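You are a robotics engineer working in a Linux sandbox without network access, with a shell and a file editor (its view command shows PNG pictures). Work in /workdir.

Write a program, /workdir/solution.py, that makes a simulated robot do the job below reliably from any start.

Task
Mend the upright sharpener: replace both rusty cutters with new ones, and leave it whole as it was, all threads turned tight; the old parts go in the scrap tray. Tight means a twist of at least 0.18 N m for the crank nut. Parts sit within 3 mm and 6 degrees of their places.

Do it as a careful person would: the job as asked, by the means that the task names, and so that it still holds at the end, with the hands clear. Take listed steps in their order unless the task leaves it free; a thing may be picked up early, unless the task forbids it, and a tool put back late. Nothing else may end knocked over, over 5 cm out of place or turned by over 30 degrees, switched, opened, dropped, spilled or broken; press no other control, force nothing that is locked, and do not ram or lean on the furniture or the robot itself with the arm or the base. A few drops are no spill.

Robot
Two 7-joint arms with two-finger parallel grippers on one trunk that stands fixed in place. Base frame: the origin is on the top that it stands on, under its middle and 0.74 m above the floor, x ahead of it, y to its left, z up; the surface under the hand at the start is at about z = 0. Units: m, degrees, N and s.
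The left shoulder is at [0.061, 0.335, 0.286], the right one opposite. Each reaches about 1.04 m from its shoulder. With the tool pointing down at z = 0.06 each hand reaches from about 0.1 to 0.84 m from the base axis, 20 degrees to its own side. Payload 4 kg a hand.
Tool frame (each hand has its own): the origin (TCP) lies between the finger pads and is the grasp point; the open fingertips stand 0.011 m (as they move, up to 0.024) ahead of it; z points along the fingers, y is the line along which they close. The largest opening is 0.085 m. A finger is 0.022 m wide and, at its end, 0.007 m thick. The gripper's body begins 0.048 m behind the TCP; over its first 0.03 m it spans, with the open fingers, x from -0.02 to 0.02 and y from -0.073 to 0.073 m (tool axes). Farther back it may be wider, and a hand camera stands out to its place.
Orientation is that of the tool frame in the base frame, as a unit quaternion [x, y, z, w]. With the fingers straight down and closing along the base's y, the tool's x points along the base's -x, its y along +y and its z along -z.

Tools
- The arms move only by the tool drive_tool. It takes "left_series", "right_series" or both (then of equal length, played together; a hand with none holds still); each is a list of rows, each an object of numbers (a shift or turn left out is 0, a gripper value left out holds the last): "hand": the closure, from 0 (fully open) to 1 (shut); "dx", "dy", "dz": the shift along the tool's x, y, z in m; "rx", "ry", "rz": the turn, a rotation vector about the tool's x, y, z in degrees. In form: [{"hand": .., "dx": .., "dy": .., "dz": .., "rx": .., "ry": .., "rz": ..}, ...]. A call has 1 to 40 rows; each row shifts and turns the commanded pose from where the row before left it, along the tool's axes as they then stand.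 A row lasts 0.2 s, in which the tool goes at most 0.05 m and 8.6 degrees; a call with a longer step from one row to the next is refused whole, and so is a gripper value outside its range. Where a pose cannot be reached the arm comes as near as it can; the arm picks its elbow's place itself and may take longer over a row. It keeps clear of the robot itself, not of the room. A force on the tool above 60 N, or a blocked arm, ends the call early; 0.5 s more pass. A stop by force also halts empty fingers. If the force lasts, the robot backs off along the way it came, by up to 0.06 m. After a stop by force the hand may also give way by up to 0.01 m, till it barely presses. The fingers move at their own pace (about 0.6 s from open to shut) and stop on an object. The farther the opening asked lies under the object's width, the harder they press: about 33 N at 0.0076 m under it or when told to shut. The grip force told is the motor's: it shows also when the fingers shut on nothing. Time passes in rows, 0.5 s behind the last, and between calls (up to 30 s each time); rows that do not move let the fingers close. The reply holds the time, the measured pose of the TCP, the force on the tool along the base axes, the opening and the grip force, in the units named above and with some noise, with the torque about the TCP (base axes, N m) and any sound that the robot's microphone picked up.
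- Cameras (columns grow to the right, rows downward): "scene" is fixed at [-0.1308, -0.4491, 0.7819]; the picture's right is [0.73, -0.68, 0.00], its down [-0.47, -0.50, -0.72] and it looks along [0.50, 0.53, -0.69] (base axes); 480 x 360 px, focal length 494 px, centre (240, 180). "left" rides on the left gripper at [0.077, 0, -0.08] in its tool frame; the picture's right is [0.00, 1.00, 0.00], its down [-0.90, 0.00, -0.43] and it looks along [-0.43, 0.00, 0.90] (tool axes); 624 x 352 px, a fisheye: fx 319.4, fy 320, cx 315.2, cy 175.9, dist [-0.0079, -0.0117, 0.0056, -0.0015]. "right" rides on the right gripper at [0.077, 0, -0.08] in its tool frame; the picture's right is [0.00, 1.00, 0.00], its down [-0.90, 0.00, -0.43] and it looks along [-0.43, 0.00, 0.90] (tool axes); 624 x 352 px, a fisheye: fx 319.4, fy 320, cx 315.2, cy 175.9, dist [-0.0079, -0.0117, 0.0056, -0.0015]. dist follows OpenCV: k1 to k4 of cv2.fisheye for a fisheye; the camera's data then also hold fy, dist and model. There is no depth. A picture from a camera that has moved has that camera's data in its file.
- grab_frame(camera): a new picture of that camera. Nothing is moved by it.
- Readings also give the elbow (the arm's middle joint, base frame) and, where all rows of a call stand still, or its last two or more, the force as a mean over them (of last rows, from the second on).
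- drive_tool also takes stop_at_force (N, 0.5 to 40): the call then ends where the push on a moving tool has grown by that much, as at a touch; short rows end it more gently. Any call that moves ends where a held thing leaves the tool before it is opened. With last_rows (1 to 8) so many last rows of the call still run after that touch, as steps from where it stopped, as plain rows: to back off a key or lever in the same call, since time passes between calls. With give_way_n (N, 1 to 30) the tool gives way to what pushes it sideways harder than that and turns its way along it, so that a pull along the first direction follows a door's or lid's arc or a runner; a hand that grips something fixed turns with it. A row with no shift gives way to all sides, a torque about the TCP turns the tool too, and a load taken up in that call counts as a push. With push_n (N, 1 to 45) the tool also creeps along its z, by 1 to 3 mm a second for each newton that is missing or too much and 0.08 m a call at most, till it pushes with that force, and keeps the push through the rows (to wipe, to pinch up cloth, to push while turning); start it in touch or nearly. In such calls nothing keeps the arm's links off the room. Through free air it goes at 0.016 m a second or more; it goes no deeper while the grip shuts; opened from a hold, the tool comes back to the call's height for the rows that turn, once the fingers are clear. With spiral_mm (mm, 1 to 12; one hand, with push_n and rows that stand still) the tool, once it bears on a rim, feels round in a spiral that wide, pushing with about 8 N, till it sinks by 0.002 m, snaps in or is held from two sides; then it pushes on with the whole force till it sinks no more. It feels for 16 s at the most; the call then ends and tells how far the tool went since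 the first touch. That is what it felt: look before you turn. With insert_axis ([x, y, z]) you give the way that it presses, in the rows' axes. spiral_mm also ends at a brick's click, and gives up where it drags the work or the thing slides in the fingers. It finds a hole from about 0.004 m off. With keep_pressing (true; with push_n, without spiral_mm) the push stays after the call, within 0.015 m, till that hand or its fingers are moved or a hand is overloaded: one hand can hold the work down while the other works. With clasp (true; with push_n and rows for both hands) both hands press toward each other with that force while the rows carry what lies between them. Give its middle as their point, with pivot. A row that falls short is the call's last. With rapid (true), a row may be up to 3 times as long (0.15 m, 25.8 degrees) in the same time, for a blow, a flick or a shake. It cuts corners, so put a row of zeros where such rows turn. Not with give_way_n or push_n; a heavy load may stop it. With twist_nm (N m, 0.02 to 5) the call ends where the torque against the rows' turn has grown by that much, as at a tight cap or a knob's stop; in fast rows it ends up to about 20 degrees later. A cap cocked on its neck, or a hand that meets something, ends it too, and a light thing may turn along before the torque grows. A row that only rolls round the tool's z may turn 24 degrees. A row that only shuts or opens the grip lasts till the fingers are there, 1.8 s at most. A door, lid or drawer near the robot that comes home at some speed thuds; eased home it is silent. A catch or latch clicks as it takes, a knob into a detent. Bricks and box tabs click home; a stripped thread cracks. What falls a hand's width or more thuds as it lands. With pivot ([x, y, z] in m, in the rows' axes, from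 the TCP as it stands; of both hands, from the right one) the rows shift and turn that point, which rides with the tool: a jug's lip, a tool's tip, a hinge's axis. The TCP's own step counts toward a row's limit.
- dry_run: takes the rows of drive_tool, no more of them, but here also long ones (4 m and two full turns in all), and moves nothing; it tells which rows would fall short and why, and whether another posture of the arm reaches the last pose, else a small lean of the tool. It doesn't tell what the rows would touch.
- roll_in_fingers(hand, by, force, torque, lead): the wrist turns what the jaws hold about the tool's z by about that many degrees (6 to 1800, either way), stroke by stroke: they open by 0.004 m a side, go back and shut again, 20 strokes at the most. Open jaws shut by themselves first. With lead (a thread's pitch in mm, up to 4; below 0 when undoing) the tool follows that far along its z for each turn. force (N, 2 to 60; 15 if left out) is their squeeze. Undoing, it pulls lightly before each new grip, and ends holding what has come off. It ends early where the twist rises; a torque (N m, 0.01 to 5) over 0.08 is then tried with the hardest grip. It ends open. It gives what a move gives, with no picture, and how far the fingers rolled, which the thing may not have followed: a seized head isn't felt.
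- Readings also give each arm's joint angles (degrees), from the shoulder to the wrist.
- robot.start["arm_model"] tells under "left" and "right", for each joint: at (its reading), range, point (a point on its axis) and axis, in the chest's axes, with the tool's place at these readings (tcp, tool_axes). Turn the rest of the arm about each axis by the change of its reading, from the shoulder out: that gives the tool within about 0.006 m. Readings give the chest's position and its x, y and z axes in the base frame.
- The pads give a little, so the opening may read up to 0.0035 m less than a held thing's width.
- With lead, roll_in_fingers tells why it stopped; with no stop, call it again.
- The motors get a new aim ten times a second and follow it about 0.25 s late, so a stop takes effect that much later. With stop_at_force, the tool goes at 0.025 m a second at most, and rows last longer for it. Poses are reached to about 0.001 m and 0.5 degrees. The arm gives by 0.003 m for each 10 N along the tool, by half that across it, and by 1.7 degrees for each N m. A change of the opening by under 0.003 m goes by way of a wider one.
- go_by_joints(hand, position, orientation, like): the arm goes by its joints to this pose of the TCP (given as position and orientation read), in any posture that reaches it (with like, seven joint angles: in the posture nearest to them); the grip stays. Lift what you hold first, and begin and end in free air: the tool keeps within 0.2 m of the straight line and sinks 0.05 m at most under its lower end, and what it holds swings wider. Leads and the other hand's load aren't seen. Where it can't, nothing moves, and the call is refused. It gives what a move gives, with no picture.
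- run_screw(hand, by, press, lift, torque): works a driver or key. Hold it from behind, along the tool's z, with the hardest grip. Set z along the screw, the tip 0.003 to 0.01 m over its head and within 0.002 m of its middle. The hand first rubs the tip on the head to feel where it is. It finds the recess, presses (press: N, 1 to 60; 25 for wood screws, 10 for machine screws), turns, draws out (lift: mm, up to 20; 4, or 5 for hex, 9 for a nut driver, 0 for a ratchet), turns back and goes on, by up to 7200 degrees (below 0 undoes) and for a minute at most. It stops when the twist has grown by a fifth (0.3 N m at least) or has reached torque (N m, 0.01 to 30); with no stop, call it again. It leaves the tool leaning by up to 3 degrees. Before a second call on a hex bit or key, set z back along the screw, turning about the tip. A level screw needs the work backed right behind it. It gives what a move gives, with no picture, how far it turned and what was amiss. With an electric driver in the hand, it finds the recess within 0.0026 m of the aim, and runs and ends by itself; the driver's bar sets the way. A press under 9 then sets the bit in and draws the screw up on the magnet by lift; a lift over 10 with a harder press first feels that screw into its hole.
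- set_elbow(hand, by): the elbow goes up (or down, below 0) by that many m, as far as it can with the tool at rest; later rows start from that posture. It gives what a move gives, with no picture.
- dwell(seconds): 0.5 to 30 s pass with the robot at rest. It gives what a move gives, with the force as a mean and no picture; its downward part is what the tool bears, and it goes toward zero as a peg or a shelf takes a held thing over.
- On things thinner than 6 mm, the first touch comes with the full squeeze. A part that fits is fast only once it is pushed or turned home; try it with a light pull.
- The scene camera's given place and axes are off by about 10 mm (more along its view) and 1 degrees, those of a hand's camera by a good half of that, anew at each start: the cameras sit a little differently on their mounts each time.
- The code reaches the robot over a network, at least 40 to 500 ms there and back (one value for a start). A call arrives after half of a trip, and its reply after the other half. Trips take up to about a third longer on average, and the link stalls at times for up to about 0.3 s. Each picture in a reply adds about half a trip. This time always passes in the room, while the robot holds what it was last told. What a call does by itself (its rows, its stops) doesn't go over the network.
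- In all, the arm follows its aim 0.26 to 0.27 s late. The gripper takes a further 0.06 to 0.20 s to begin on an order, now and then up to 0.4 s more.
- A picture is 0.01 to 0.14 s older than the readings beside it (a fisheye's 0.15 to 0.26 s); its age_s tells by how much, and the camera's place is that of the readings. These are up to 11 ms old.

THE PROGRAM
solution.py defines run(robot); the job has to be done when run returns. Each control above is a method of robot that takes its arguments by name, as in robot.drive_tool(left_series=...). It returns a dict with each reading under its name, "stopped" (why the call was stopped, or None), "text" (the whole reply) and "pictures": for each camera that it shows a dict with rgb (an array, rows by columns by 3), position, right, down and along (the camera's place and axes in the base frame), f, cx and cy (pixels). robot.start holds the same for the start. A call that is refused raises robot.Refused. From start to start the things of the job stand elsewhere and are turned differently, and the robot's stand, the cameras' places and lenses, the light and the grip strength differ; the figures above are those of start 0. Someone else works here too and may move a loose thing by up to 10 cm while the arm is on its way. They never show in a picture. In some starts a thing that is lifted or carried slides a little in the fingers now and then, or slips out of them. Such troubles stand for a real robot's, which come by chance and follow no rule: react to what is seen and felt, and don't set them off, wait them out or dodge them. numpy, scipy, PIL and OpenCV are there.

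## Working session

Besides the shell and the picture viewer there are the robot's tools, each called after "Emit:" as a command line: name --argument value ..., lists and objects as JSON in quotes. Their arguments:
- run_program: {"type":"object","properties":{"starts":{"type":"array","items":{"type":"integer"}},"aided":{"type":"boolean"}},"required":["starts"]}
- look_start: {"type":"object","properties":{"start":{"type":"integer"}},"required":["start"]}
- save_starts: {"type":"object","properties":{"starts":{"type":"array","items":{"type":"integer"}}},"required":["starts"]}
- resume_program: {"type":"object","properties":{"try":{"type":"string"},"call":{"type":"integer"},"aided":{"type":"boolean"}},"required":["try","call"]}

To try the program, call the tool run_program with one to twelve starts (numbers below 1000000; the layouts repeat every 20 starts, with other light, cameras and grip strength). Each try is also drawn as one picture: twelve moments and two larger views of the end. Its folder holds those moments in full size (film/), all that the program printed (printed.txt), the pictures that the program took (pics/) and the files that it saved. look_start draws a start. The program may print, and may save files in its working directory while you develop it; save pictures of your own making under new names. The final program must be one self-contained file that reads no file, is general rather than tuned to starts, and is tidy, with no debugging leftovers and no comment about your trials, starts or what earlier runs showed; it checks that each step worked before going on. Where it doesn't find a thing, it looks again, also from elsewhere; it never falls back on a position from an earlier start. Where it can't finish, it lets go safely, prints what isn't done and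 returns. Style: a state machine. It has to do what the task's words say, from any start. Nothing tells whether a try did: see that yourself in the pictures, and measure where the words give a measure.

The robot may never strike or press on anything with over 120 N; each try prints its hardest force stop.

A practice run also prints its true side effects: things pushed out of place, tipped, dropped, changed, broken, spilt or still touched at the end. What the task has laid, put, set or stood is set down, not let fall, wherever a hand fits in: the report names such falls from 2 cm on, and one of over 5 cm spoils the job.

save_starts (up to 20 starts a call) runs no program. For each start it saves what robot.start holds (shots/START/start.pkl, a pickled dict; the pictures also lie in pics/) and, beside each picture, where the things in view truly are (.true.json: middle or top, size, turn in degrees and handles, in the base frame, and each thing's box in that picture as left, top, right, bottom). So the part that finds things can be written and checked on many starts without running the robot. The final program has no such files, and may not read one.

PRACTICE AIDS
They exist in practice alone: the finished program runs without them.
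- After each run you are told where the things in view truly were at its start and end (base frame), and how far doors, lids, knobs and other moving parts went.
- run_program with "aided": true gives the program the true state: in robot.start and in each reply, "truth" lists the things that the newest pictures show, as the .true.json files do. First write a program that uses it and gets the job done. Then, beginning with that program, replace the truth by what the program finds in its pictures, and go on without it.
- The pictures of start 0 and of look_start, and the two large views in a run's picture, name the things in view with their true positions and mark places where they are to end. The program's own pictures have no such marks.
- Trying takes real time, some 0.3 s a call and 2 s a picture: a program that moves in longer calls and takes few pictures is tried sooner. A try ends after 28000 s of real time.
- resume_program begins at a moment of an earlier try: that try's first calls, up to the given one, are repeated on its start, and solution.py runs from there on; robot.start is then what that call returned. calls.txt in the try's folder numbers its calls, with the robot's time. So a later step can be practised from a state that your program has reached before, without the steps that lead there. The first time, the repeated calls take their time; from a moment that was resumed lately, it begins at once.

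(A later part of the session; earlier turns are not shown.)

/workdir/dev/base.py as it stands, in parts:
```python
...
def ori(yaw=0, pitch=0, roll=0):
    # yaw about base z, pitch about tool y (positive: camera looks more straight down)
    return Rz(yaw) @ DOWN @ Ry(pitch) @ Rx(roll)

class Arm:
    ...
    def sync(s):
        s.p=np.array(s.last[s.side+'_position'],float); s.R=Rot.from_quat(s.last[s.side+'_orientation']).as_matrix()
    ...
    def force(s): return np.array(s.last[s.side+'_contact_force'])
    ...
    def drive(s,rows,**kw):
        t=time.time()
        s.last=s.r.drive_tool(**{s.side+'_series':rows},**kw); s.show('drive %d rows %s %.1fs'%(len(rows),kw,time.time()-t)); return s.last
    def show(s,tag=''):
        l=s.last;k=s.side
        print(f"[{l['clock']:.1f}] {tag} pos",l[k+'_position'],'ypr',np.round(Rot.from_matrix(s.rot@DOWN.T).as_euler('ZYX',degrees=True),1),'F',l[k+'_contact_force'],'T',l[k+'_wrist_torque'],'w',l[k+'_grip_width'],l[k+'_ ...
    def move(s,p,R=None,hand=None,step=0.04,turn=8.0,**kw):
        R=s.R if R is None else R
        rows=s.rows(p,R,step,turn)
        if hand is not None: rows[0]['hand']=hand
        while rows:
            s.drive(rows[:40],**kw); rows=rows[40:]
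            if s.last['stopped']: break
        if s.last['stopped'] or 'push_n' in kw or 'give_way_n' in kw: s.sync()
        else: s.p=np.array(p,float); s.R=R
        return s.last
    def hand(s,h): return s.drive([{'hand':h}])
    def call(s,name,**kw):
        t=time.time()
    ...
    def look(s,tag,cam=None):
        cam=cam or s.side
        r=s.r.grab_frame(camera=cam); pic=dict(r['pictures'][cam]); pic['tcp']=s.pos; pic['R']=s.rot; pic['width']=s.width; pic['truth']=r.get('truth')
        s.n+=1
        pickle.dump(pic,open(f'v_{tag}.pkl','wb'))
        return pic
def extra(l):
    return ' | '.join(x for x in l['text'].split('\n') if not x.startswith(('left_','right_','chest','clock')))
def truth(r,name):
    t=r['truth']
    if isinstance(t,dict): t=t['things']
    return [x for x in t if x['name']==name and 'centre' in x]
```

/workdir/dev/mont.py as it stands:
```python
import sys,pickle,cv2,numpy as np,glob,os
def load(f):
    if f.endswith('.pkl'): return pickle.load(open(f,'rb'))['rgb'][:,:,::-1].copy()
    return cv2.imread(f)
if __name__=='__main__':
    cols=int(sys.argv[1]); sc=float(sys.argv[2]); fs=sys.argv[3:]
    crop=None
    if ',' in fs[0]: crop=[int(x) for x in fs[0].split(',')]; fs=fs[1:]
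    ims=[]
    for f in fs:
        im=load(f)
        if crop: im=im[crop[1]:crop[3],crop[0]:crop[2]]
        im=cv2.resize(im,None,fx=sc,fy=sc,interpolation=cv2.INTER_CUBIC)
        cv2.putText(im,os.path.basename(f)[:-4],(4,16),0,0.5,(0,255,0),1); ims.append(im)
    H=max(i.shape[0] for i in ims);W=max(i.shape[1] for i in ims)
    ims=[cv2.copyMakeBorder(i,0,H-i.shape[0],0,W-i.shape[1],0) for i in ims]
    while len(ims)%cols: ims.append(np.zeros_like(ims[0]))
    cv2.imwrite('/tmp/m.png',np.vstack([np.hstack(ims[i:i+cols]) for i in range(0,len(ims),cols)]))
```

View /tmp/m.png

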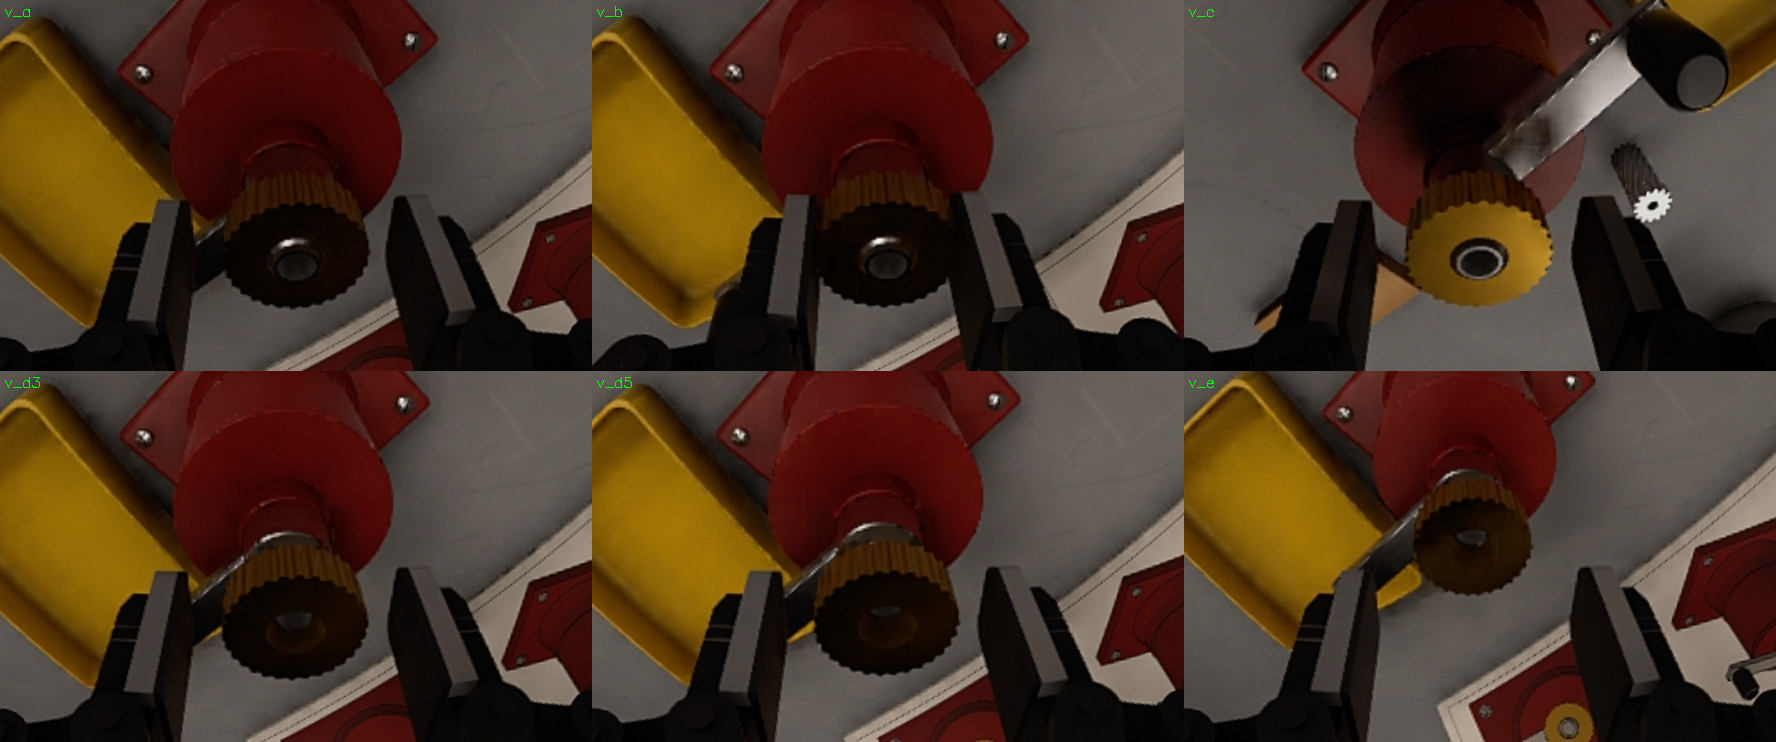

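```bash
cd /workdir/dev && cat >> base.py <<'EOF'
def H(w): return float(np.clip(1-w/0.0855,0,1))
def tr(r,*names):
    t=r['truth']
    if isinstance(t,dict): t=t['things']
    print('   T:',[(x['name'],x['centre'],x['yaw'],x['tilt'],x['foot_top_z']) for x in t if x['name'] in names and 'centre' in x])
EOF
cat > e3.py <<'EOF'
def run(robot):
    A=Arm(robot,'right')
    c=np.array(truth(robot.start,'crank nut')[0]['centre'])
    A.move([0.35,-0.25,0.3],ori())
    robot.drive_tool(left_series=[{'dy':0.04}]*5)
    A.move([c[0],c[1],0.20],ori(0),hand=H(0.042))
    print(A.last['right_joint angles'],extra(A.last))
    A.drive([{'rz':20}]*14); A.sync(); print(A.last['right_joint angles'],extra(A.last))
    A.move([c[0],c[1],0.141],ori(-280),step=0.02)
    A.look('a')
    lead=0.00175*20/360
    for i in range(9):
        A.drive([{'hand':H(0.02)}]+[{'rz':-20,'dz':-lead}]*14)
        tr(A.last,'crank nut')
        if i>=7:
            A.drive([{'dz':-0.002}]+[{}]*2); tr(A.last,'crank nut')
            if A.force[2]>-3: break
            A.drive([{'dz':0.002}])
        A.drive([{'hand':H(0.042)}]+[{'rz':20}]*14)
    A.sync()
    A.move(A.p+[0,0,0.03]); A.look('b'); tr(A.last,'crank nut')
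EOF
cat base.py e3.py > ../solution.py
```

```text
(no output)
```

Emit:
run_program --starts '[0]' --aided true

```text
start 0: the program ran to its end; ended at 95 s after 24 calls; force stops 0; side effects: us nut is still touched; picture: runs/004_start0/film.png
truly, at the start (base frame, m): new cutter middle [0.25, 0.054, 0.021], turned -86.0 degrees; new cutter middle [0.227, -0.038, 0.021], turned 19.0 degrees; bell housing middle [0.33, -0.02, 0.068], turned -90.0 degrees; crank middle [0.33, -0.047, 0.118], turned -90.0 degrees; crank nut middle [0.33, -0.02, 0.123], turned -90.0 degrees; scrap tray top [0.304, -0.144, 0.004], turned -10.0 degrees; scrap tray middle [0.304, -0.144, 0.015], turned -10.0 degrees; cutter board middle [0.27, 0.15, 0.012], turned -90.0 degrees; leaflet middle [0.591, 0.002, 0.133], turned -92.0 degrees; eraser plug middle [0.347, 0.323, 0.019], turned -90.0 degrees; eraser plug middle [0.389, 0.323, 0.019], turned -90.0 degrees; eraser plug middle [0.305, 0.323, 0.019], turned -90.0 degrees; eraser plug middle [0.263, 0.323, 0.019], turned -90.0 degrees; eraser plug middle [0.221, 0.323, 0.019], turned -90.0 degrees; ferrule middle [0.347, 0.367, 0.017], turned -90.0 degrees; tip board middle [0.305, 0.345, 0.006], turned -90.0 degrees
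truly, at the end (base frame, m): new cutter middle [0.25, 0.054, 0.021], turned -86.0 degrees; new cutter middle [0.227, -0.038, 0.021], turned 19.0 degrees; bell housing middle [0.33, -0.02, 0.068], turned -90.0 degrees; crank middle [0.33, -0.048, 0.116], turned -90.0 degrees; crank nut middle [0.33, -0.019, 0.166], turned -16.0 degrees; scrap tray top [0.304, -0.144, 0.004], turned -10.0 degrees; scrap tray middle [0.304, -0.144, 0.015], turned -10.0 degrees; cutter board middle [0.27, 0.15, 0.012], turned -90.0 degrees; leaflet middle [0.591, 0.002, 0.133], turned -92.0 degrees; eraser plug middle [0.347, 0.323, 0.019], turned -90.0 degrees; eraser plug middle [0.389, 0.323, 0.019], turned -90.0 degrees; eraser plug middle [0.305, 0.323, 0.019], turned -90.0 degrees; ferrule middle [0.347, 0.367, 0.017], turned -90.0 degrees; ferrule middle [0.389, 0.367, 0.017], turned -90.0 degrees; ferrule middle [0.305, 0.367, 0.017], turned -90.0 degrees; eraser plug middle [0.263, 0.323, 0.019], turned -90.0 degrees
, -0.03] w 0.0419 0.1 stop None []
[40.4] drive 15 rows {} 8.1s pos [0.3307, -0.0201, 0.1441] ypr [ 0.6 -0.   0.2] F [-1.0, -4.4, -5.8] T [-0.11, -0.06, -0.02] w 0.0316 33.1 stop None []
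   T: [('crank nut', [0.33, -0.02, 0.128], 25.0, 0, [0.12, 0.135])]
[45.9] drive 15 rows {} 5.8s pos [0.3298, -0.0188, 0.1451] ypr [80.2 -0.1  0.2] F [0.0, 0.2, 0.7] T [0.03, -0.03, 0.01] w 0.0415 0.0 stop None []
[50.6] drive 15 rows {} 7.5s pos [0.331, -0.0201, 0.1459] ypr [ 0.5 -0.   0.1] F [-2.4, -4.1, -4.4] T [-0.02, 0.03, -0.02] w 0.0318 32.5 stop None []
   T: [('crank nut', [0.33, -0.02, 0.129], -53.0, 0, [0.121, 0.136])]
[56.8] drive 15 rows {} 5.7s pos [0.3301, -0.0195, 0.147] ypr [80.2  0.   0.2] F [-0.1, 0.3, -0.8] T [0.0, -0.01, -0.02] w 0.0417 0.1 stop None []
[61.6] drive 15 rows {} 8.9s pos [0.3301, -0.0201, 0.1484] ypr [ 0.3 -0.   0.1] F [-2.5, 0.4, -1.8] T [-0.14, 0.01, 0.0] w 0.0308 33.2 stop None []
   T: [('crank nut', [0.33, -0.02, 0.13], -134.0, 0, [0.123, 0.138])]
[66.1] drive 15 rows {} 4.5s pos [0.3297, -0.02, 0.1483] ypr [80.3 -0.2 -0.1] F [0.5, 0.0, -0.4] T [0.01, -0.01, -0.01] w 0.0424 0.1 stop None []
[70.9] drive 15 rows {} 8.0s pos [0.3296, -0.02, 0.1481] ypr [0.7 0.2 0.2] F [-3.4, 2.4, -3.8] T [-0.01, 0.12, 0.0] w 0.0312 32.5 stop None []
   T: [('crank nut', [0.33, -0.02, 0.132], 140.0, 0, [0.124, 0.139])]
[76.3] drive 15 rows {} 5.8s pos [0.3294, -0.0186, 0.1503] ypr [80.1  0.   0. ] F [0.3, -0.4, 0.9] T [0.02, 0.02, -0.03] w 0.0426 0.0 stop None []
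[81.1] drive 15 rows {} 8.7s pos [0.3296, -0.02, 0.1497] ypr [0.5 0.2 0.1] F [-3.2, 2.0, -4.1] T [0.11, -0.01, -0.03] w 0.0321 32.9 stop None []
   T: [('crank nut', [0.33, -0.02, 0.133], 60.0, 0, [0.125, 0.14])]
[86.1] drive 15 rows {} 5.3s pos [0.3302, -0.0193, 0.152] ypr [80.2 -0.2  0. ] F [0.1, 0.0, -0.7] T [0.02, 0.04, 0.0] w 0.0415 0.1 stop None []
[90.8] drive 15 rows {} 8.9s pos [0.3301, -0.02, 0.1533] ypr [0.6 0.3 0.3] F [-5.3, -1.4, -0.3] T [0.0, 0.1, -0.02] w 0.0313 32.8 stop None []
   T: [('crank nut', [0.33, -0.02, 0.135], -16.0, 0, [0.128, 0.143])]
[92.4] drive 3 rows {} 2.3s pos [0.3304, -0.0198, 0.1544] ypr [0.6 0.3 0.2] F [-5.4, -0.9, -1.4] T [-0.02, 0.06, 0.05] w 0.0313 33.2 stop None []
   T: [('crank nut', [0.331, -0.02, 0.136], -16.0, 0, [0.129, 0.144])]
[94.3] drive 1 rows {} 4.0s pos [0.3299, -0.0194, 0.1842] ypr [ 0.2  0.2 -0.1] F [-1.1, -0.1, -0.4] T [-0.05, 0.02, -0.01] w 0.0313 33.1 stop None []
   T: [('crank nut', [0.33, -0.019, 0.166], -16.0, 1, [0.159, 0.174])]
```

```bash
cd /workdir; cut -c1-200 runs/004_start0/printed.txt | head -24
```

```text
[1.2] drive 2 rows {} 1.1s pos [0.3505, -0.2492, 0.2983] ypr [-0.1 -0.2 -0.1] F [-0.4, -0.2, 0.0] T [0.05, 0.0, 0.0] w 0.0852 0.0 stop None []
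[7.6] drive 7 rows {} 2.5s pos [0.3293, -0.0202, 0.1988] ypr [-0.2 -0.1  0.2] F [0.0, 0.2, -0.2] T [-0.01, -0.03, -0.01] w 0.0419 0.0 stop None []
[8.8, 33.5, -60.9, 101.4, 32.3, 64.4, 99.6] right joints allow a turn about the tool's z of: [360.0, -110.0]
[12.3] drive 14 rows {} 4.9s pos [0.3291, -0.0205, 0.2001] ypr [79.9 -0.  -0.2] F [0.3, 0.0, 1.2] T [-0.04, -0.04, -0.02] w 0.0419 0.2 stop None []
[98.8, 57.8, 101.6, 104.3, -56.1, 91.8, -90.6] right joints allow a turn about the tool's z of: [90.0, -320.0]
[14.6] drive 3 rows {} 1.9s pos [0.3294, -0.0193, 0.1412] ypr [80.  -0.1  0.1] F [0.8, 0.0, 0.0] T [0.0, -0.01, 0.02] w 0.0419 0.0 stop None []
[19.7] drive 15 rows {} 12.1s pos [0.3306, -0.0201, 0.1416] ypr [ 0.3 -0.   0.3] F [-3.9, -7.0, -1.3] T [0.04, 0.01, -0.02] w 0.0311 32.0 stop None []
   T: [('crank nut', [0.33, -0.02, 0.125], -166.0, 0, [0.117, 0.132])]
[25.2] drive 15 rows {} 8.6s pos [0.3295, -0.0183, 0.1425] ypr [80.2 -0.1  0.1] F [-0.1, -0.1, -0.8] T [0.02, -0.01, 0.0] w 0.0419 0.0 stop None []
[30.0] drive 15 rows {} 11.2s pos [0.3306, -0.0199, 0.1424] ypr [0.5 0.1 0.2] F [-2.3, -3.5, -5.4] T [-0.09, -0.08, 0.01] w 0.0309 32.8 stop None []
   T: [('crank nut', [0.33, -0.02, 0.126], 106.0, 0, [0.119, 0.134])]
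[35.6] drive 15 rows {} 6.0s pos [0.3301, -0.0184, 0.1434] ypr [80.2  0.2 -0. ] F [-0.2, 0.6, 0.3] T [-0.02, -0.02, -0.03] w 0.0419 0.1 stop None []
[40.4] drive 15 rows {} 8.1s pos [0.3307, -0.0201, 0.1441] ypr [ 0.6 -0.   0.2] F [-1.0, -4.4, -5.8] T [-0.11, -0.06, -0.02] w 0.0316 33.1 stop None []
   T: [('crank nut', [0.33, -0.02, 0.128], 25.0, 0, [0.12, 0.135])]
[45.9] drive 15 rows {} 5.8s pos [0.3298, -0.0188, 0.1451] ypr [80.2 -0.1  0.2] F [0.0, 0.2, 0.7] T [0.03, -0.03, 0.01] w 0.0415 0.0 stop None []
[50.6] drive 15 rows {} 7.5s pos [0.331, -0.0201, 0.1459] ypr [ 0.5 -0.   0.1] F [-2.4, -4.1, -4.4] T [-0.02, 0.03, -0.02] w 0.0318 32.5 stop None []
   T: [('crank nut', [0.33, -0.02, 0.129], -53.0, 0, [0.121, 0.136])]
[56.8] drive 15 rows {} 5.7s pos [0.3301, -0.0195, 0.147] ypr [80.2  0.   0.2] F [-0.1, 0.3, -0.8] T [0.0, -0.01, -0.02] w 0.0417 0.1 stop None []
[61.6] drive 15 rows {} 8.9s pos [0.3301, -0.0201, 0.1484] ypr [ 0.3 -0.   0.1] F [-2.5, 0.4, -1.8] T [-0.14, 0.01, 0.0] w 0.0308 33.2 stop None []
   T: [('crank nut', [0.33, -0.02, 0.13], -134.0, 0, [0.123, 0.138])]
[66.1] drive 15 rows {} 4.5s pos [0.3297, -0.02, 0.1483] ypr [80.3 -0.2 -0.1] F [0.5, 0.0, -0.4] T [0.01, -0.01, -0.01] w 0.0424 0.1 stop None []
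[70.9] drive 15 rows {} 8.0s pos [0.3296, -0.02, 0.1481] ypr [0.7 0.2 0.2] F [-3.4, 2.4, -3.8] T [-0.01, 0.12, 0.0] w 0.0312 32.5 stop None []
   T: [('crank nut', [0.33, -0.02, 0.132], 140.0, 0, [0.124, 0.139])]
[76.3] drive 15 rows {} 5.8s pos [0.3294, -0.0186, 0.1503] ypr [80.1  0.   0. ] F [0.3, -0.4, 0.9] T [0.02, 0.02, -0.03] w 0.0426 0.0 stop None []
```

```bash
cd /workdir/dev && cat > e4.py <<'EOF'
def run(robot):
    A=Arm(robot,'right')
    c=np.array([0.33,-0.02,0])
    A.look('nut_held')
    A.move([0.40,0.09,0.18],ori(0)); A.move([0.40,0.09,0.04]); A.move([0.40,0.09,0.015],step=0.003,stop_at_force=4)
    A.hand(H(0.045)); tr(A.last,'crank nut'); A.move([0.40,0.09,0.18]); A.look('nut_table')
    A.move([0.33,-0.02,0.16],ori(0)); A.look('crank0')
    A.move([0.33+0.06,-0.02,0.16],ori(0,25)); A.look('crank_top')
    A.move([0.33,-0.02,0.16],ori(-90),hand=H(0.036)); A.look('crank90')
    A.move([0.33,-0.02,0.127],step=0.02,stop_at_force=6); A.hand(1); A.look('crank_grip')
    A.move([0.33,-0.02,0.17],step=0.004,stop_at_force=20); tr(A.last,'crank'); A.look('crank_lift')
    A.move([0.22,-0.26,0.17]); A.move([0.22,-0.26,0.04]); A.move([0.22,-0.26,0.015],step=0.003,stop_at_force=4); tr(A.last,'crank')
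    A.hand(H(0.04)); tr(A.last,'crank'); A.look('crank_down'); A.move([0.22,-0.26,0.08]); A.move([0.22,-0.28,0.07],ori(0)); p=A.look('crank_table'); tr(p,'crank','bell housing')
    A.move([0.22,-0.28,0.18]);
    A.move([0.33,-0.02,0.16],ori(0),hand=0); A.look('bell0')
    A.move([0.33-0.02,-0.02,0.13],ori(0,-30)); A.look('bell_side')
    A.move([0.33,-0.02,0.13],ori(0)); 
    A.move([0.33,-0.02,0.095],step=0.02,stop_at_force=6); A.hand(H(0.04)); A.look('bell_grip')
    A.move([0.33,-0.02,0.12],step=0.004,stop_at_force=20); tr(A.last,'bell housing'); A.look('bell_lift')
    A.move([0.33,-0.02,0.21],step=0.01,stop_at_force=20); tr(A.last,'bell housing'); A.look('bell_up')
    A.move([0.40,-0.26,0.21]); A.move([0.40,-0.26,0.08]); A.move([0.40,-0.26,0.05],step=0.003,stop_at_force=4); tr(A.last,'bell housing')
    A.hand(0); A.move([0.40,-0.26,0.2]); p=A.look('bell_table'); tr(p,'bell housing')
    A.move([0.33,-0.02,0.16],ori(0)); p=A.look('in0'); print(p['truth'])
    A.move([0.33+0.06,-0.02,0.15],ori(0,25)); A.look('in_top')
    A.move([0.33,-0.02,0.16],ori(-90)); A.look('in90')
    A.move([0.33,-0.02,0.16],ori(0))
    A.move([0.33-0.035,-0.02,0.10],ori(0,-30)); A.look('in_side')
    A.move([0.33,-0.02,0.16],ori(0))
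EOF
cat base.py e4.py > ../solution.py
```

```text
(no output)
```

Emit:
resume_program --try "004_start0" --call 24 --aided true

```text
start 0: the program ran to its end; ended at 189 s after 55 calls; force stops 0; side effects: none; picture: runs/005_start0/film.png
truly, at the start (base frame, m): new cutter middle [0.25, 0.054, 0.021], turned -86.0 degrees; new cutter middle [0.227, -0.038, 0.021], turned 19.0 degrees; bell housing middle [0.33, -0.02, 0.068], turned -90.0 degrees; crank middle [0.33, -0.047, 0.118], turned -90.0 degrees; crank nut middle [0.33, -0.02, 0.123], turned -90.0 degrees; scrap tray top [0.304, -0.144, 0.004], turned -10.0 degrees; scrap tray middle [0.304, -0.144, 0.015], turned -10.0 degrees; cutter board middle [0.27, 0.15, 0.012], turned -90.0 degrees; leaflet middle [0.591, 0.002, 0.133], turned -92.0 degrees; eraser plug middle [0.347, 0.323, 0.019], turned -90.0 degrees; eraser plug middle [0.389, 0.323, 0.019], turned -90.0 degrees; eraser plug middle [0.305, 0.323, 0.019], turned -90.0 degrees; eraser plug middle [0.263, 0.323, 0.019], turned -90.0 degrees; eraser plug middle [0.221, 0.323, 0.019], turned -90.0 degrees; ferrule middle [0.347, 0.367, 0.017], turned -90.0 degrees; tip board middle [0.305, 0.345, 0.006], turned -90.0 degrees
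truly, at the end (base frame, m): new cutter middle [0.25, 0.054, 0.021], turned -86.0 degrees; new cutter middle [0.227, -0.038, 0.021], turned 19.0 degrees; bell housing middle [0.33, -0.02, 0.068], turned -90.0 degrees; crank middle [0.161, -0.223, 0.01], turned 96.0 degrees; crank nut middle [0.401, 0.089, 0.008], turned -31.0 degrees; scrap tray top [0.304, -0.144, 0.004], turned -10.0 degrees; scrap tray middle [0.304, -0.144, 0.015], turned -10.0 degrees; leaflet middle [0.591, 0.002, 0.133], turned -92.0 degrees; cutter board middle [0.27, 0.15, 0.012], turned -90.0 degrees; eraser plug middle [0.347, 0.323, 0.019], turned -90.0 degrees; eraser plug middle [0.389, 0.323, 0.019], turned -90.0 degrees; eraser plug middle [0.305, 0.323, 0.019], turned -90.0 degrees; ferrule middle [0.347, 0.367, 0.017], turned -90.0 degrees; ferrule middle [0.389, 0.367, 0.017], turned -90.0 degrees; ferrule middle [0.305, 0.367, 0.017], turned -90.0 degrees; eraser plug middle [0.263, 0.323, 0.019], turned -90.0 degrees
e': [0.161, -0.223, 0.01], 'size': [0.078, 0.023, 0.031], 'yaw': 96.0, 'tilt': 90, 'foot_top_z': [-0.004, 0.024]}, {'name': 'crank nut', 'centre': [0.401, 0.089, 0.008], 'size': [0.032, 0.032, 0.015], 'yaw': -31.0, 'tilt': 0, 'foot_top_z': [0.0, 0.015]}, {'name': 'scrap tray', 'top': [0.304, -0.144, 0.004], 'size': [0.144, 0.104], 'yaw': -10.0}, {'name': 'scrap tray', 'centre': [0.304, -0.144, 0.015], 'size': [0.15, 0.11, 0.03], 'yaw': -10.0, 'tilt': 0, 'foot_top_z': [0.0, 0.03]}, {'name': 'leaflet', 'centre': [0.591, 0.002, 0.133], 'size': [0.42, 0.193, 0.265], 'yaw': -92.0, 'tilt': 0, 'foot_top_z': [0.0, 0.265]}, {'name': 'cutter board', 'centre': [0.27, 0.15, 0.012], 'size': [0.11, 0.05, 0.024], 'yaw': -90.0, 'tilt': 0, 'foot_top_z': [0.0, 0.024]}, {'name': 'eraser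 plug', 'centre': [0.347, 0.323, 0.019], 'size': [0.011, 0.011, 0.021], 'yaw': -90.0, 'tilt': 0, 'foot_top_z': [0.008, 0.029]}, {'name': 'eraser plug', 'centre': [0.389, 0.323, 0.019], 'size': [0.011, 0.011, 0.021], 'yaw': -90.0, 'tilt': 0, 'foot_top_z': [0.008, 0.029]}, {'name': 'eraser plug', 'centre': [0.305, 0.323, 0.019], 'size': [0.011, 0.011, 0.021], 'yaw': -90.0, 'tilt': 0, 'foot_top_z': [0.008, 0.029]}, {'name': 'ferrule', 'centre': [0.347, 0.367, 0.017], 'size': [0.014, 0.014, 0.018], 'yaw': -90.0, 'tilt': 0, 'foot_top_z': [0.008, 0.026]}, {'name': 'ferrule', 'centre': [0.389, 0.367, 0.017], 'size': [0.014, 0.014, 0.018], 'yaw': -90.0, 'tilt': 0, 'foot_top_z': [0.008, 0.026]}, {'name': 'ferrule', 'centre': [0.305, 0.367, 0.017], 'size': [0.014, 0.014, 0.018], 'yaw': -90.0, 'tilt': 0, 'foot_top_z': [0.008, 0.026]}, {'name': 'eraser plug', 'centre': [0.263, 0.323, 0.019], 'size': [0.011, 0.011, 0.021], 'yaw': -90.0, 'tilt': 0, 'foot_top_z': [0.008, 0.029]}]
[176.6] drive 4 rows {} 1.6s pos [0.3962, -0.0177, 0.2571] ypr [ 0.4 25.7 -0.1] F [0.1, 1.1, -0.4] T [-0.04, -0.04, 0.0] w 0.0851 0.1 stop None []
[180.5] drive 12 rows {} 3.0s pos [0.336, -0.0185, 0.2678] ypr [-90.   -0.6  -0.5] F [0.1, -0.3, 1.7] T [-0.01, -0.01, 0.0] w 0.0851 0.1 stop None []
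[184.4] drive 12 rows {} 2.9s pos [0.335, -0.018, 0.2672] ypr [ 0.2  0.6 -0.3] F [-0.3, -0.3, 0.5] T [0.01, 0.02, -0.02] w 0.0851 0.0 stop None []
[186.1] drive 4 rows {} 1.7s pos [0.3002, -0.0176, 0.2082] ypr [  0.3 -29.5  -0.5] F [-0.8, -0.1, -1.9] T [-0.01, -0.09, 0.0] w 0.0851 0.1 stop None []
[188.5] drive 4 rows {} 1.7s pos [0.3358, -0.0174, 0.2676] ypr [ 0.6  0.6 -0.2] F [0.2, 0.1, -0.9] T [-0.03, 0.04, 0.0] w 0.0851 0.0 stop None []
```

```bash
cd /workdir; cut -c1-210 runs/005_start0/printed.txt | head -52; python3 dev/mont.py 3 1.0 runs/005_start0/v_{nut_held,nut_table,crank0,crank_top,crank90,crank_grip,crank_lift,crank_down,crank_table,bell0,bell_side,bell_grip}.pkl
```

```text
[94.8] drive 4 rows {} 3.2s pos [0.4007, 0.0902, 0.1781] ypr [-0.2 -0.  -0.1] F [-0.4, -0.9, -1.2] T [0.02, 0.0, -0.03] w 0.0321 33.0 stop None []
[97.3] drive 4 rows {} 3.4s pos [0.4007, 0.0891, 0.0385] ypr [-0.2  0.   0. ] F [-0.3, 0.5, -0.5] T [0.0, 0.03, -0.01] w 0.0321 32.7 stop None []
[99.8] drive 9 rows {'stop_at_force': 4} 3.6s pos [0.4004, 0.0888, 0.0251] ypr [-0.2  0.   0. ] F [-1.3, -0.1, 0.6] T [0.0, 0.0, 0.0] w 0.0321 32.4 stop stopped in row 8 (right hand): the force on the tool chan
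[101.6] drive 1 rows {} 1.9s pos [0.4004, 0.0888, 0.0251] ypr [-0.2  0.   0. ] F [-0.1, -0.2, 0.4] T [0.01, 0.01, 0.01] w 0.0454 0.0 stop None []
   T: [('crank nut', [0.401, 0.089, 0.008], -31.0, 0, [0.0, 0.015])]
[104.1] drive 4 rows {} 2.2s pos [0.4013, 0.0915, 0.1784] ypr [-0.2  0.   0. ] F [-0.1, 0.0, 0.4] T [0.02, 0.01, 0.0] w 0.0454 0.0 stop None []
[107.2] drive 4 rows {} 1.8s pos [0.3314, -0.0206, 0.1595] ypr [ 0.2  0.1 -0.3] F [0.4, -0.3, -0.1] T [-0.02, 0.01, 0.0] w 0.0454 0.0 stop None []
[109.5] drive 4 rows {} 1.6s pos [0.3904, -0.0196, 0.1606] ypr [ 0.4 25.2  0.2] F [-0.1, 0.0, 0.1] T [-0.04, 0.03, 0.01] w 0.0454 0.0 stop None []
[113.5] drive 12 rows {} 3.3s pos [0.3311, -0.0198, 0.1594] ypr [-89.8  -0.3  -0.2] F [0.4, -0.3, -0.4] T [0.0, 0.01, 0.0] w 0.036 0.1 stop None []
[116.5] drive 2 rows {'stop_at_force': 6} 2.2s pos [0.3305, -0.0197, 0.1274] ypr [-89.7  -0.2  -0.1] F [0.2, 0.5, 0.3] T [-0.03, 0.02, -0.03] w 0.036 0.0 stop None []
[117.8] drive 1 rows {} 2.1s pos [0.3305, -0.0197, 0.1276] ypr [-89.7  -0.2  -0.1] F [0.4, -0.2, 0.6] T [0.04, 0.0, 0.04] w 0.0227 31.9 stop None []
[122.3] drive 11 rows {'stop_at_force': 20} 5.5s pos [0.3317, -0.0199, 0.1691] ypr [-89.7  -0.1  -0.1] F [0.8, 0.0, -0.3] T [0.0, -0.01, 0.01] w 0.0227 32.7 stop None []
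   T: [('crank', [0.331, -0.048, 0.159], -90.0, 1, [0.142, 0.175])]
[126.0] drive 7 rows {} 4.3s pos [0.2219, -0.2608, 0.1713] ypr [-89.7  -0.2  -0.1] F [1.0, -0.2, -0.7] T [-0.02, 0.06, 0.02] w 0.0227 33.0 stop None []
[128.1] drive 4 rows {} 3.4s pos [0.2227, -0.2592, 0.1293] ypr [-89.7  -0.2  -0.3] F [0.8, -0.7, 0.1] T [0.0, 0.01, 0.02] w 0.0227 32.9 stop None []
[129.6] drive 9 rows {'stop_at_force': 4} 2.0s pos [0.2243, -0.2587, 0.1239] ypr [-89.7  -0.2  -0.3] F [-0.2, -0.6, -0.1] T [-0.01, -0.01, -0.01] w 0.0227 33.0 stop None []
   T: [('crank', [0.224, -0.286, 0.114], -90.0, 1, [0.097, 0.13])]
[131.2] drive 1 rows {} 1.6s pos [0.2244, -0.2587, 0.1239] ypr [-89.7  -0.2  -0.3] F [-1.2, 0.1, -0.6] T [-0.02, -0.04, 0.0] w 0.04 0.0 stop None []
   T: [('crank', [0.161, -0.223, 0.01], 96.0, 90, [-0.004, 0.024])]
[133.1] drive 2 rows {} 1.3s pos [0.2253, -0.2572, 0.1893] ypr [-89.7  -0.1  -0.2] F [0.3, 0.3, -0.1] T [-0.01, 0.0, 0.02] w 0.04 0.2 stop None []
[136.4] drive 12 rows {} 3.3s pos [0.2253, -0.2787, 0.1798] ypr [ 0.5  0.3 -0.3] F [-0.7, 0.0, -0.9] T [0.05, 0.01, 0.0] w 0.04 0.1 stop None []
   T: [('bell housing', [0.33, -0.02, 0.068], -90.0, 0, [0.034, 0.102]), ('crank', [0.161, -0.223, 0.01], 96.0, 90, [-0.004, 0.024])]
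[138.6] drive 3 rows {} 1.6s pos [0.2242, -0.2783, 0.2893] ypr [ 0.3  0.5 -0.1] F [0.3, 0.3, 0.8] T [-0.02, -0.02, -0.01] w 0.04 0.1 stop None []
[141.9] drive 8 rows {} 2.9s pos [0.3343, -0.018, 0.2664] ypr [ 0.2  0.5 -0.2] F [-0.2, -0.2, -0.8] T [0.03, -0.01, 0.03] w 0.0847 0.2 stop None []
[144.2] drive 4 rows {} 1.8s pos [0.3146, -0.0191, 0.2363] ypr [  0.5 -29.5  -0.7] F [-0.3, 0.5, 0.0] T [-0.05, 0.0, 0.01] w 0.0847 0.2 stop None []
[146.5] drive 4 rows {} 1.6s pos [0.3344, -0.0185, 0.2373] ypr [ 0.5  0.5 -0.1] F [1.2, 0.7, -0.2] T [0.02, 0.02, -0.01] w 0.0847 0.0 stop None []
[148.9] drive 2 rows {'stop_at_force': 6} 2.0s pos [0.3336, -0.0183, 0.2014] ypr [ 0.5  0.5 -0.2] F [0.8, 0.0, -0.7] T [0.0, -0.01, -0.03] w 0.0847 0.1 stop None []
[150.6] drive 1 rows {} 1.4s pos [0.3337, -0.0183, 0.2016] ypr [ 0.1  0.3 -0.3] F [0.4, 0.5, -0.2] T [-0.01, -0.02, 0.01] w 0.0406 0.1 stop None []
[153.5] drive 7 rows {'stop_at_force': 20} 2.2s pos [0.3349, -0.0182, 0.2271] ypr [ 0.1  0.3 -0.2] F [0.5, 0.0, 0.0] T [0.03, -0.04, 0.02] w 0.0406 0.0 stop None []
   T: [('bell housing', [0.33, -0.02, 0.068], -90.0, 0, [0.034, 0.102])]
[158.7] drive 9 rows {'stop_at_force': 20} 4.2s pos [0.3356, -0.0177, 0.3178] ypr [ 0.1  0.3 -0.2] F [-0.1, -1.7, 0.1] T [-0.03, 0.02, 0.02] w 0.0406 0.1 stop None []
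   T: [('bell housing', [0.33, -0.02, 0.068], -90.0, 0, [0.034, 0.102])]
[162.3] drive 7 rows {} 2.9s pos [0.4067, -0.2563, 0.3182] ypr [ 0.2  0.5 -0.3] F [0.3, 0.4, -0.7] T [-0.01, 0.03, -0.01] w 0.0406 0.0 stop None []
[164.2] drive 4 rows {} 1.8s pos [0.4042, -0.256, 0.1869] ypr [ 0.2  0.6 -0.3] F [0.2, -0.2, -0.1] T [0.0, 0.0, 0.0] w 0.0406 0.1 stop None []
[167.1] drive 10 rows {'stop_at_force': 4} 2.7s pos [0.4052, -0.2576, 0.1579] ypr [ 0.2  0.6 -0.3] F [0.8, 0.0, -0.2] T [0.0, 0.0, 0.02] w 0.0406 0.2 stop None []
   T: [('bell housing', [0.33, -0.02, 0.068], -90.0, 0, [0.034, 0.102])]
[168.7] drive 1 rows {} 1.3s pos [0.4053, -0.2575, 0.1581] ypr [ 0.2  0.5 -0.3] F [0.2, 0.2, 0.1] T [-0.03, 0.01, 0.03] w 0.0851 0.0 stop None []
[171.2] drive 4 rows {} 2.4s pos [0.4058, -0.2577, 0.3078] ypr [ 0.2  0.5 -0.3] F [0.2, 0.3, 0.1] T [0.01, -0.03, 0.01] w 0.0851 0.1 stop None []
   T: [('bell housing', [0.33, -0.02, 0.068], -90.0, 0, [0.034, 0.102])]
[174.2] drive 7 rows {} 2.3s pos [0.3349, -0.0192, 0.2677] ypr [ 0.2  0.5 -0.5] F [-0.1, -0.2, 0.6] T [0.01, -0.01, -0.02] w 0.0851 0.0 stop None []
[{'name': 'new cutter', 'centre': [0.25, 0.054, 0.021], 'size': [0.018, 0.018, 0.042], 'yaw': -86.0, 'tilt': 0, 'foot_top_z': [0.0, 0.042]}, {'name': 'new cutter', 'centre': [0.227, -0.038, 0.021], 'size': [0.0
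[176.6] drive 4 rows {} 1.6s pos [0.3962, -0.0177, 0.2571] ypr [ 0.4 25.7 -0.1] F [0.1, 1.1, -0.4] T [-0.04, -0.04, 0.0] w 0.0851 0.1 stop None []
[180.5] drive 12 rows {} 3.0s pos [0.336, -0.0185, 0.2678] ypr [-90.   -0.6  -0.5] F [0.1, -0.3, 1.7] T [-0.01, -0.01, 0.0] w 0.0851 0.1 stop None []
[184.4] drive 12 rows {} 2.9s pos [0.335, -0.018, 0.2672] ypr [ 0.2  0.6 -0.3] F [-0.3, -0.3, 0.5] T [0.01, 0.02, -0.02] w 0.0851 0.0 stop None []
[186.1] drive 4 rows {} 1.7s pos [0.3002, -0.0176, 0.2082] ypr [  0.3 -29.5  -0.5] F [-0.8, -0.1, -1.9] T [-0.01, -0.09, 0.0] w 0.0851 0.1 stop None []
[188.5] drive 4 rows {} 1.7s pos [0.3358, -0.0174, 0.2676] ypr [ 0.6  0.6 -0.2] F [0.2, 0.1, -0.9] T [-0.03, 0.04, 0.0] w 0.0851 0.0 stop None []
```

View /tmp/m.png

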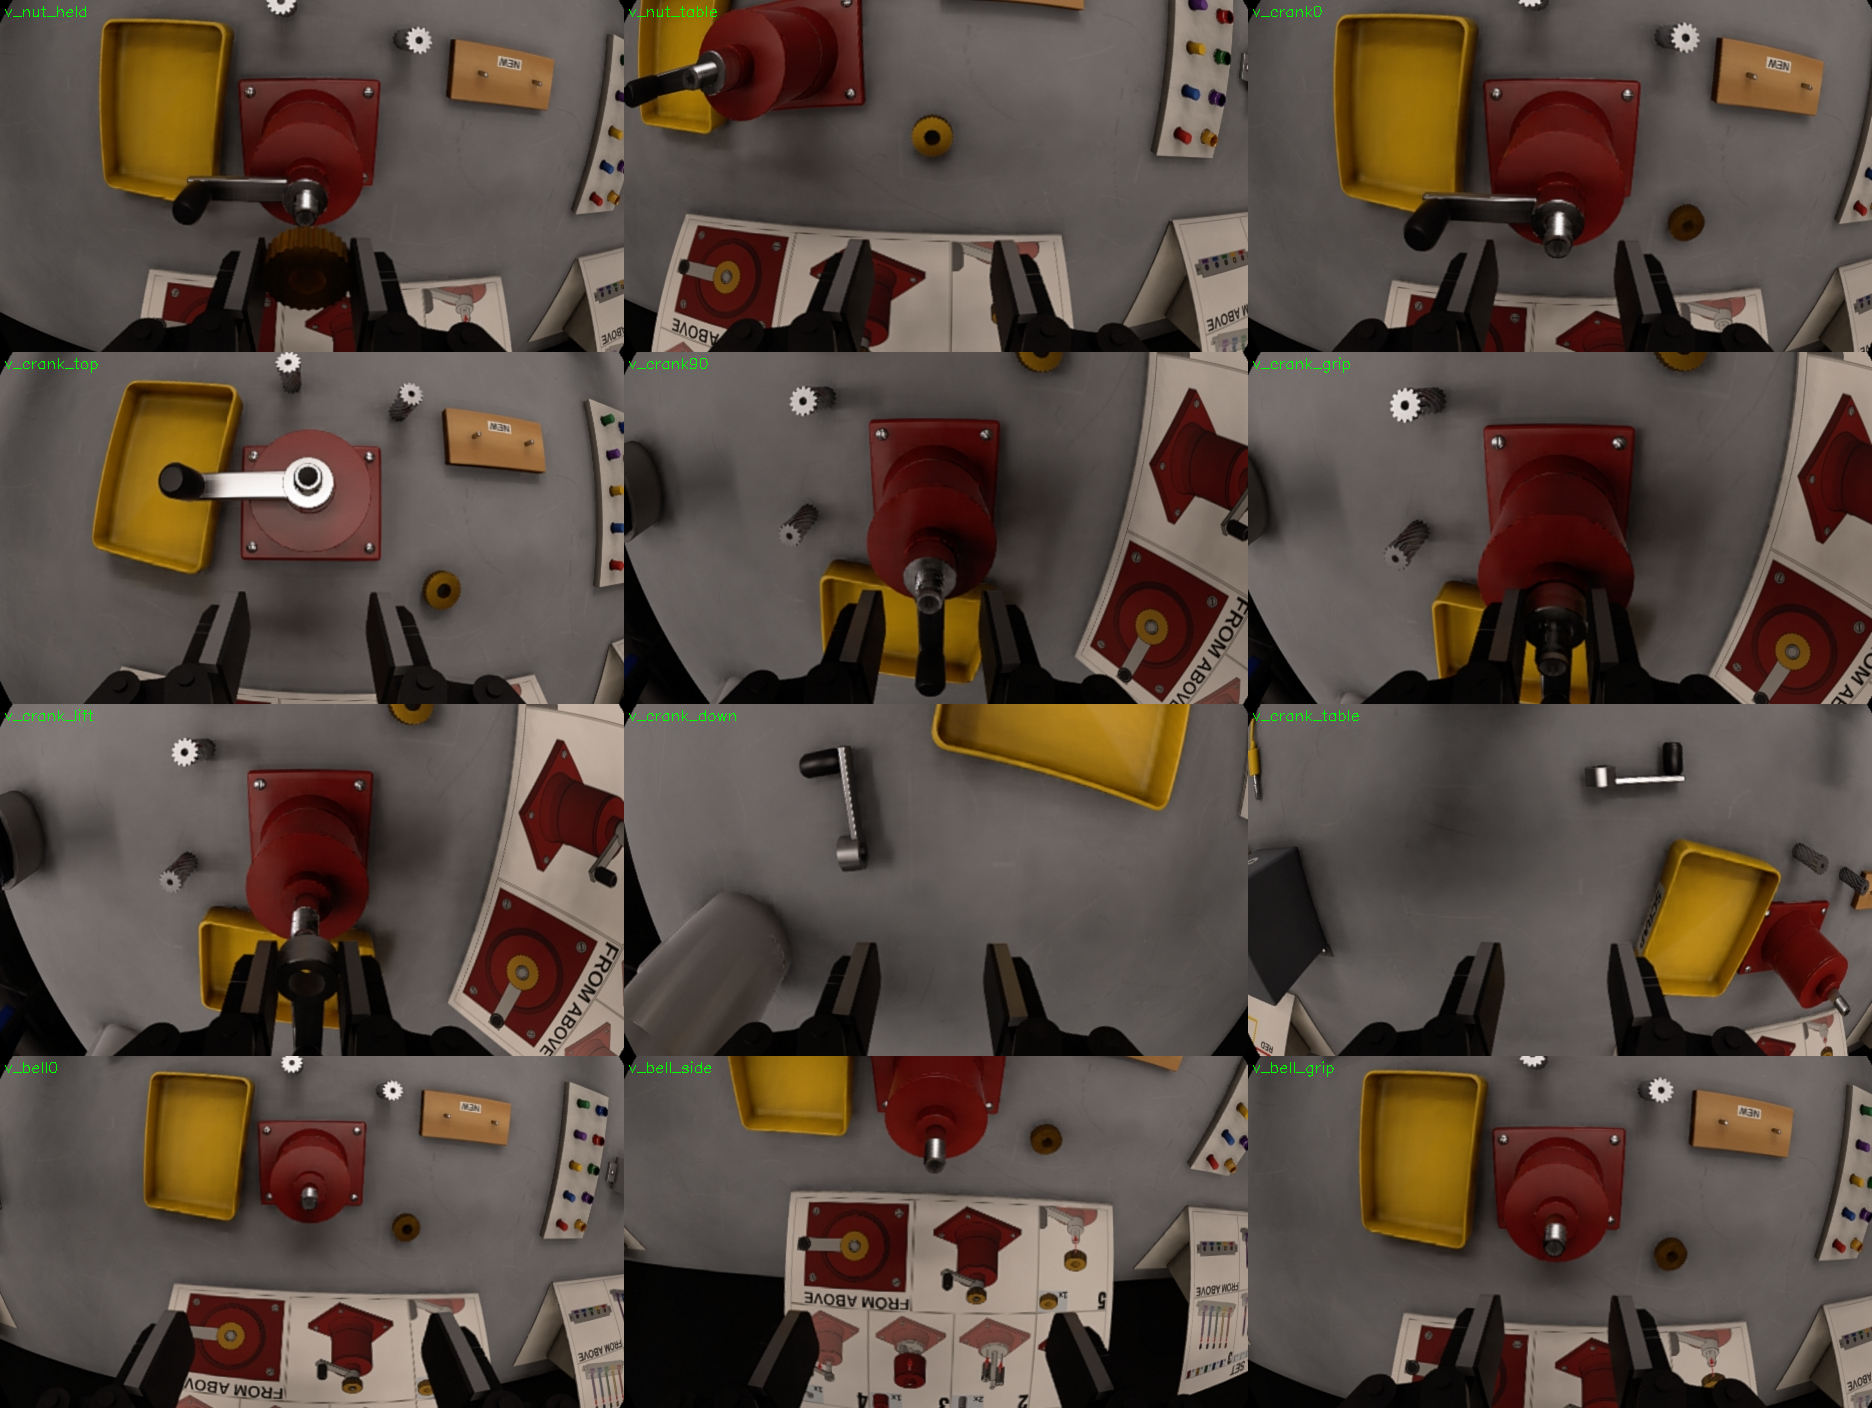

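```bash
cd /workdir/dev && python3 - <<'EOF'
s=open('base.py').read()
s=s.replace("""        else: s.p=np.array(p,float); s.R=R
""","""        else:
            s.p=np.array(p,float); s.R=R
            if np.linalg.norm(s.pos-s.p)>0.005: print('   SHORT',extra(s.last)); s.sync(); raise RuntimeError('short')
""")
s=s.replace("""'stop',l['stopped'], list(l.get('pictures',{})))""","""l['stopped'] or '', l.get('sound') or '')""")
s=s.replace("""s.show('drive %d rows %s %.1fs'%(len(rows),kw,time.time()-t)); return s.last""","""s.show('%dr %s'%(len(rows),list(kw.values()) or ''))
        e=' | '.join(x for x in extra(s.last).split(' | ') if 'joints allow' not in x and not x.startswith('stopped'))
        if e: print('   >>',e)
        return s.last""")
s=s.replace("{tag} pos\"","{tag}\"")
open('base.py','w').write(s)
EOF
cat > e5.py <<'EOF'
def run(robot):
    A=Arm(robot,'right')
    tr(robot.start,'crank')
    A.move([0.42,-0.11,0.17],ori(-90)); A.move([0.42,-0.11,0.04]); A.move([0.42,-0.11,0.015],step=0.003,stop_at_force=4); tr(A.last,'crank')
    A.hand(H(0.04)); tr(A.last,'crank'); A.look('crank_down'); A.move([0.42,-0.11,0.08]); A.move([0.42,-0.14,0.07],ori(0)); p=A.look('crank_table'); tr(p,'crank','bell housing')
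    A.move([0.42,-0.14,0.18]);
    A.move([0.33,-0.02,0.16],ori(0),hand=0); A.look('bell0')
    A.move([0.33-0.02,-0.02,0.13],ori(0,-30)); A.look('bell_side')
    A.move([0.33,-0.02,0.13],ori(0)); 
    A.move([0.33,-0.02,0.095],step=0.02,stop_at_force=6); A.hand(H(0.04)); A.look('bell_grip')
    A.move([0.33,-0.02,0.12],step=0.004,stop_at_force=20); tr(A.last,'bell housing'); A.look('bell_lift')
    A.move([0.33,-0.02,0.21],step=0.01,stop_at_force=20); tr(A.last,'bell housing'); A.look('bell_up')
    A.move([0.42,-0.28,0.21]); A.move([0.42,-0.28,0.08]); A.move([0.42,-0.28,0.05],step=0.003,stop_at_force=4); tr(A.last,'bell housing')
    A.hand(0); A.move([0.42,-0.28,0.2]); p=A.look('bell_table'); tr(p,'bell housing')
    A.move([0.33,-0.02,0.16],ori(0)); p=A.look('in0'); print([t for t in p['truth'] if 'rusty' in t['name']],set(t['name'] for t in p['truth']))
    A.move([0.33+0.06,-0.02,0.15],ori(0,25)); A.look('in_top')
    A.move([0.33,-0.02,0.16],ori(-90)); A.look('in90')
    A.move([0.33,-0.02,0.16],ori(0))
    A.move([0.33-0.035,-0.02,0.10],ori(0,-30)); A.look('in_side')
    A.move([0.33,-0.02,0.16],ori(0))
EOF
cat base.py e5.py > ../solution.py; grep -n " 12[0-9]\.[0-9] s" ../runs/005_start0/calls.txt
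```

```text
41:41 122.3 s drive_tool
42:42 122.7 s grab_frame
43:43 126.0 s drive_tool
44:44 128.1 s drive_tool
45:45 129.6 s drive_tool
```

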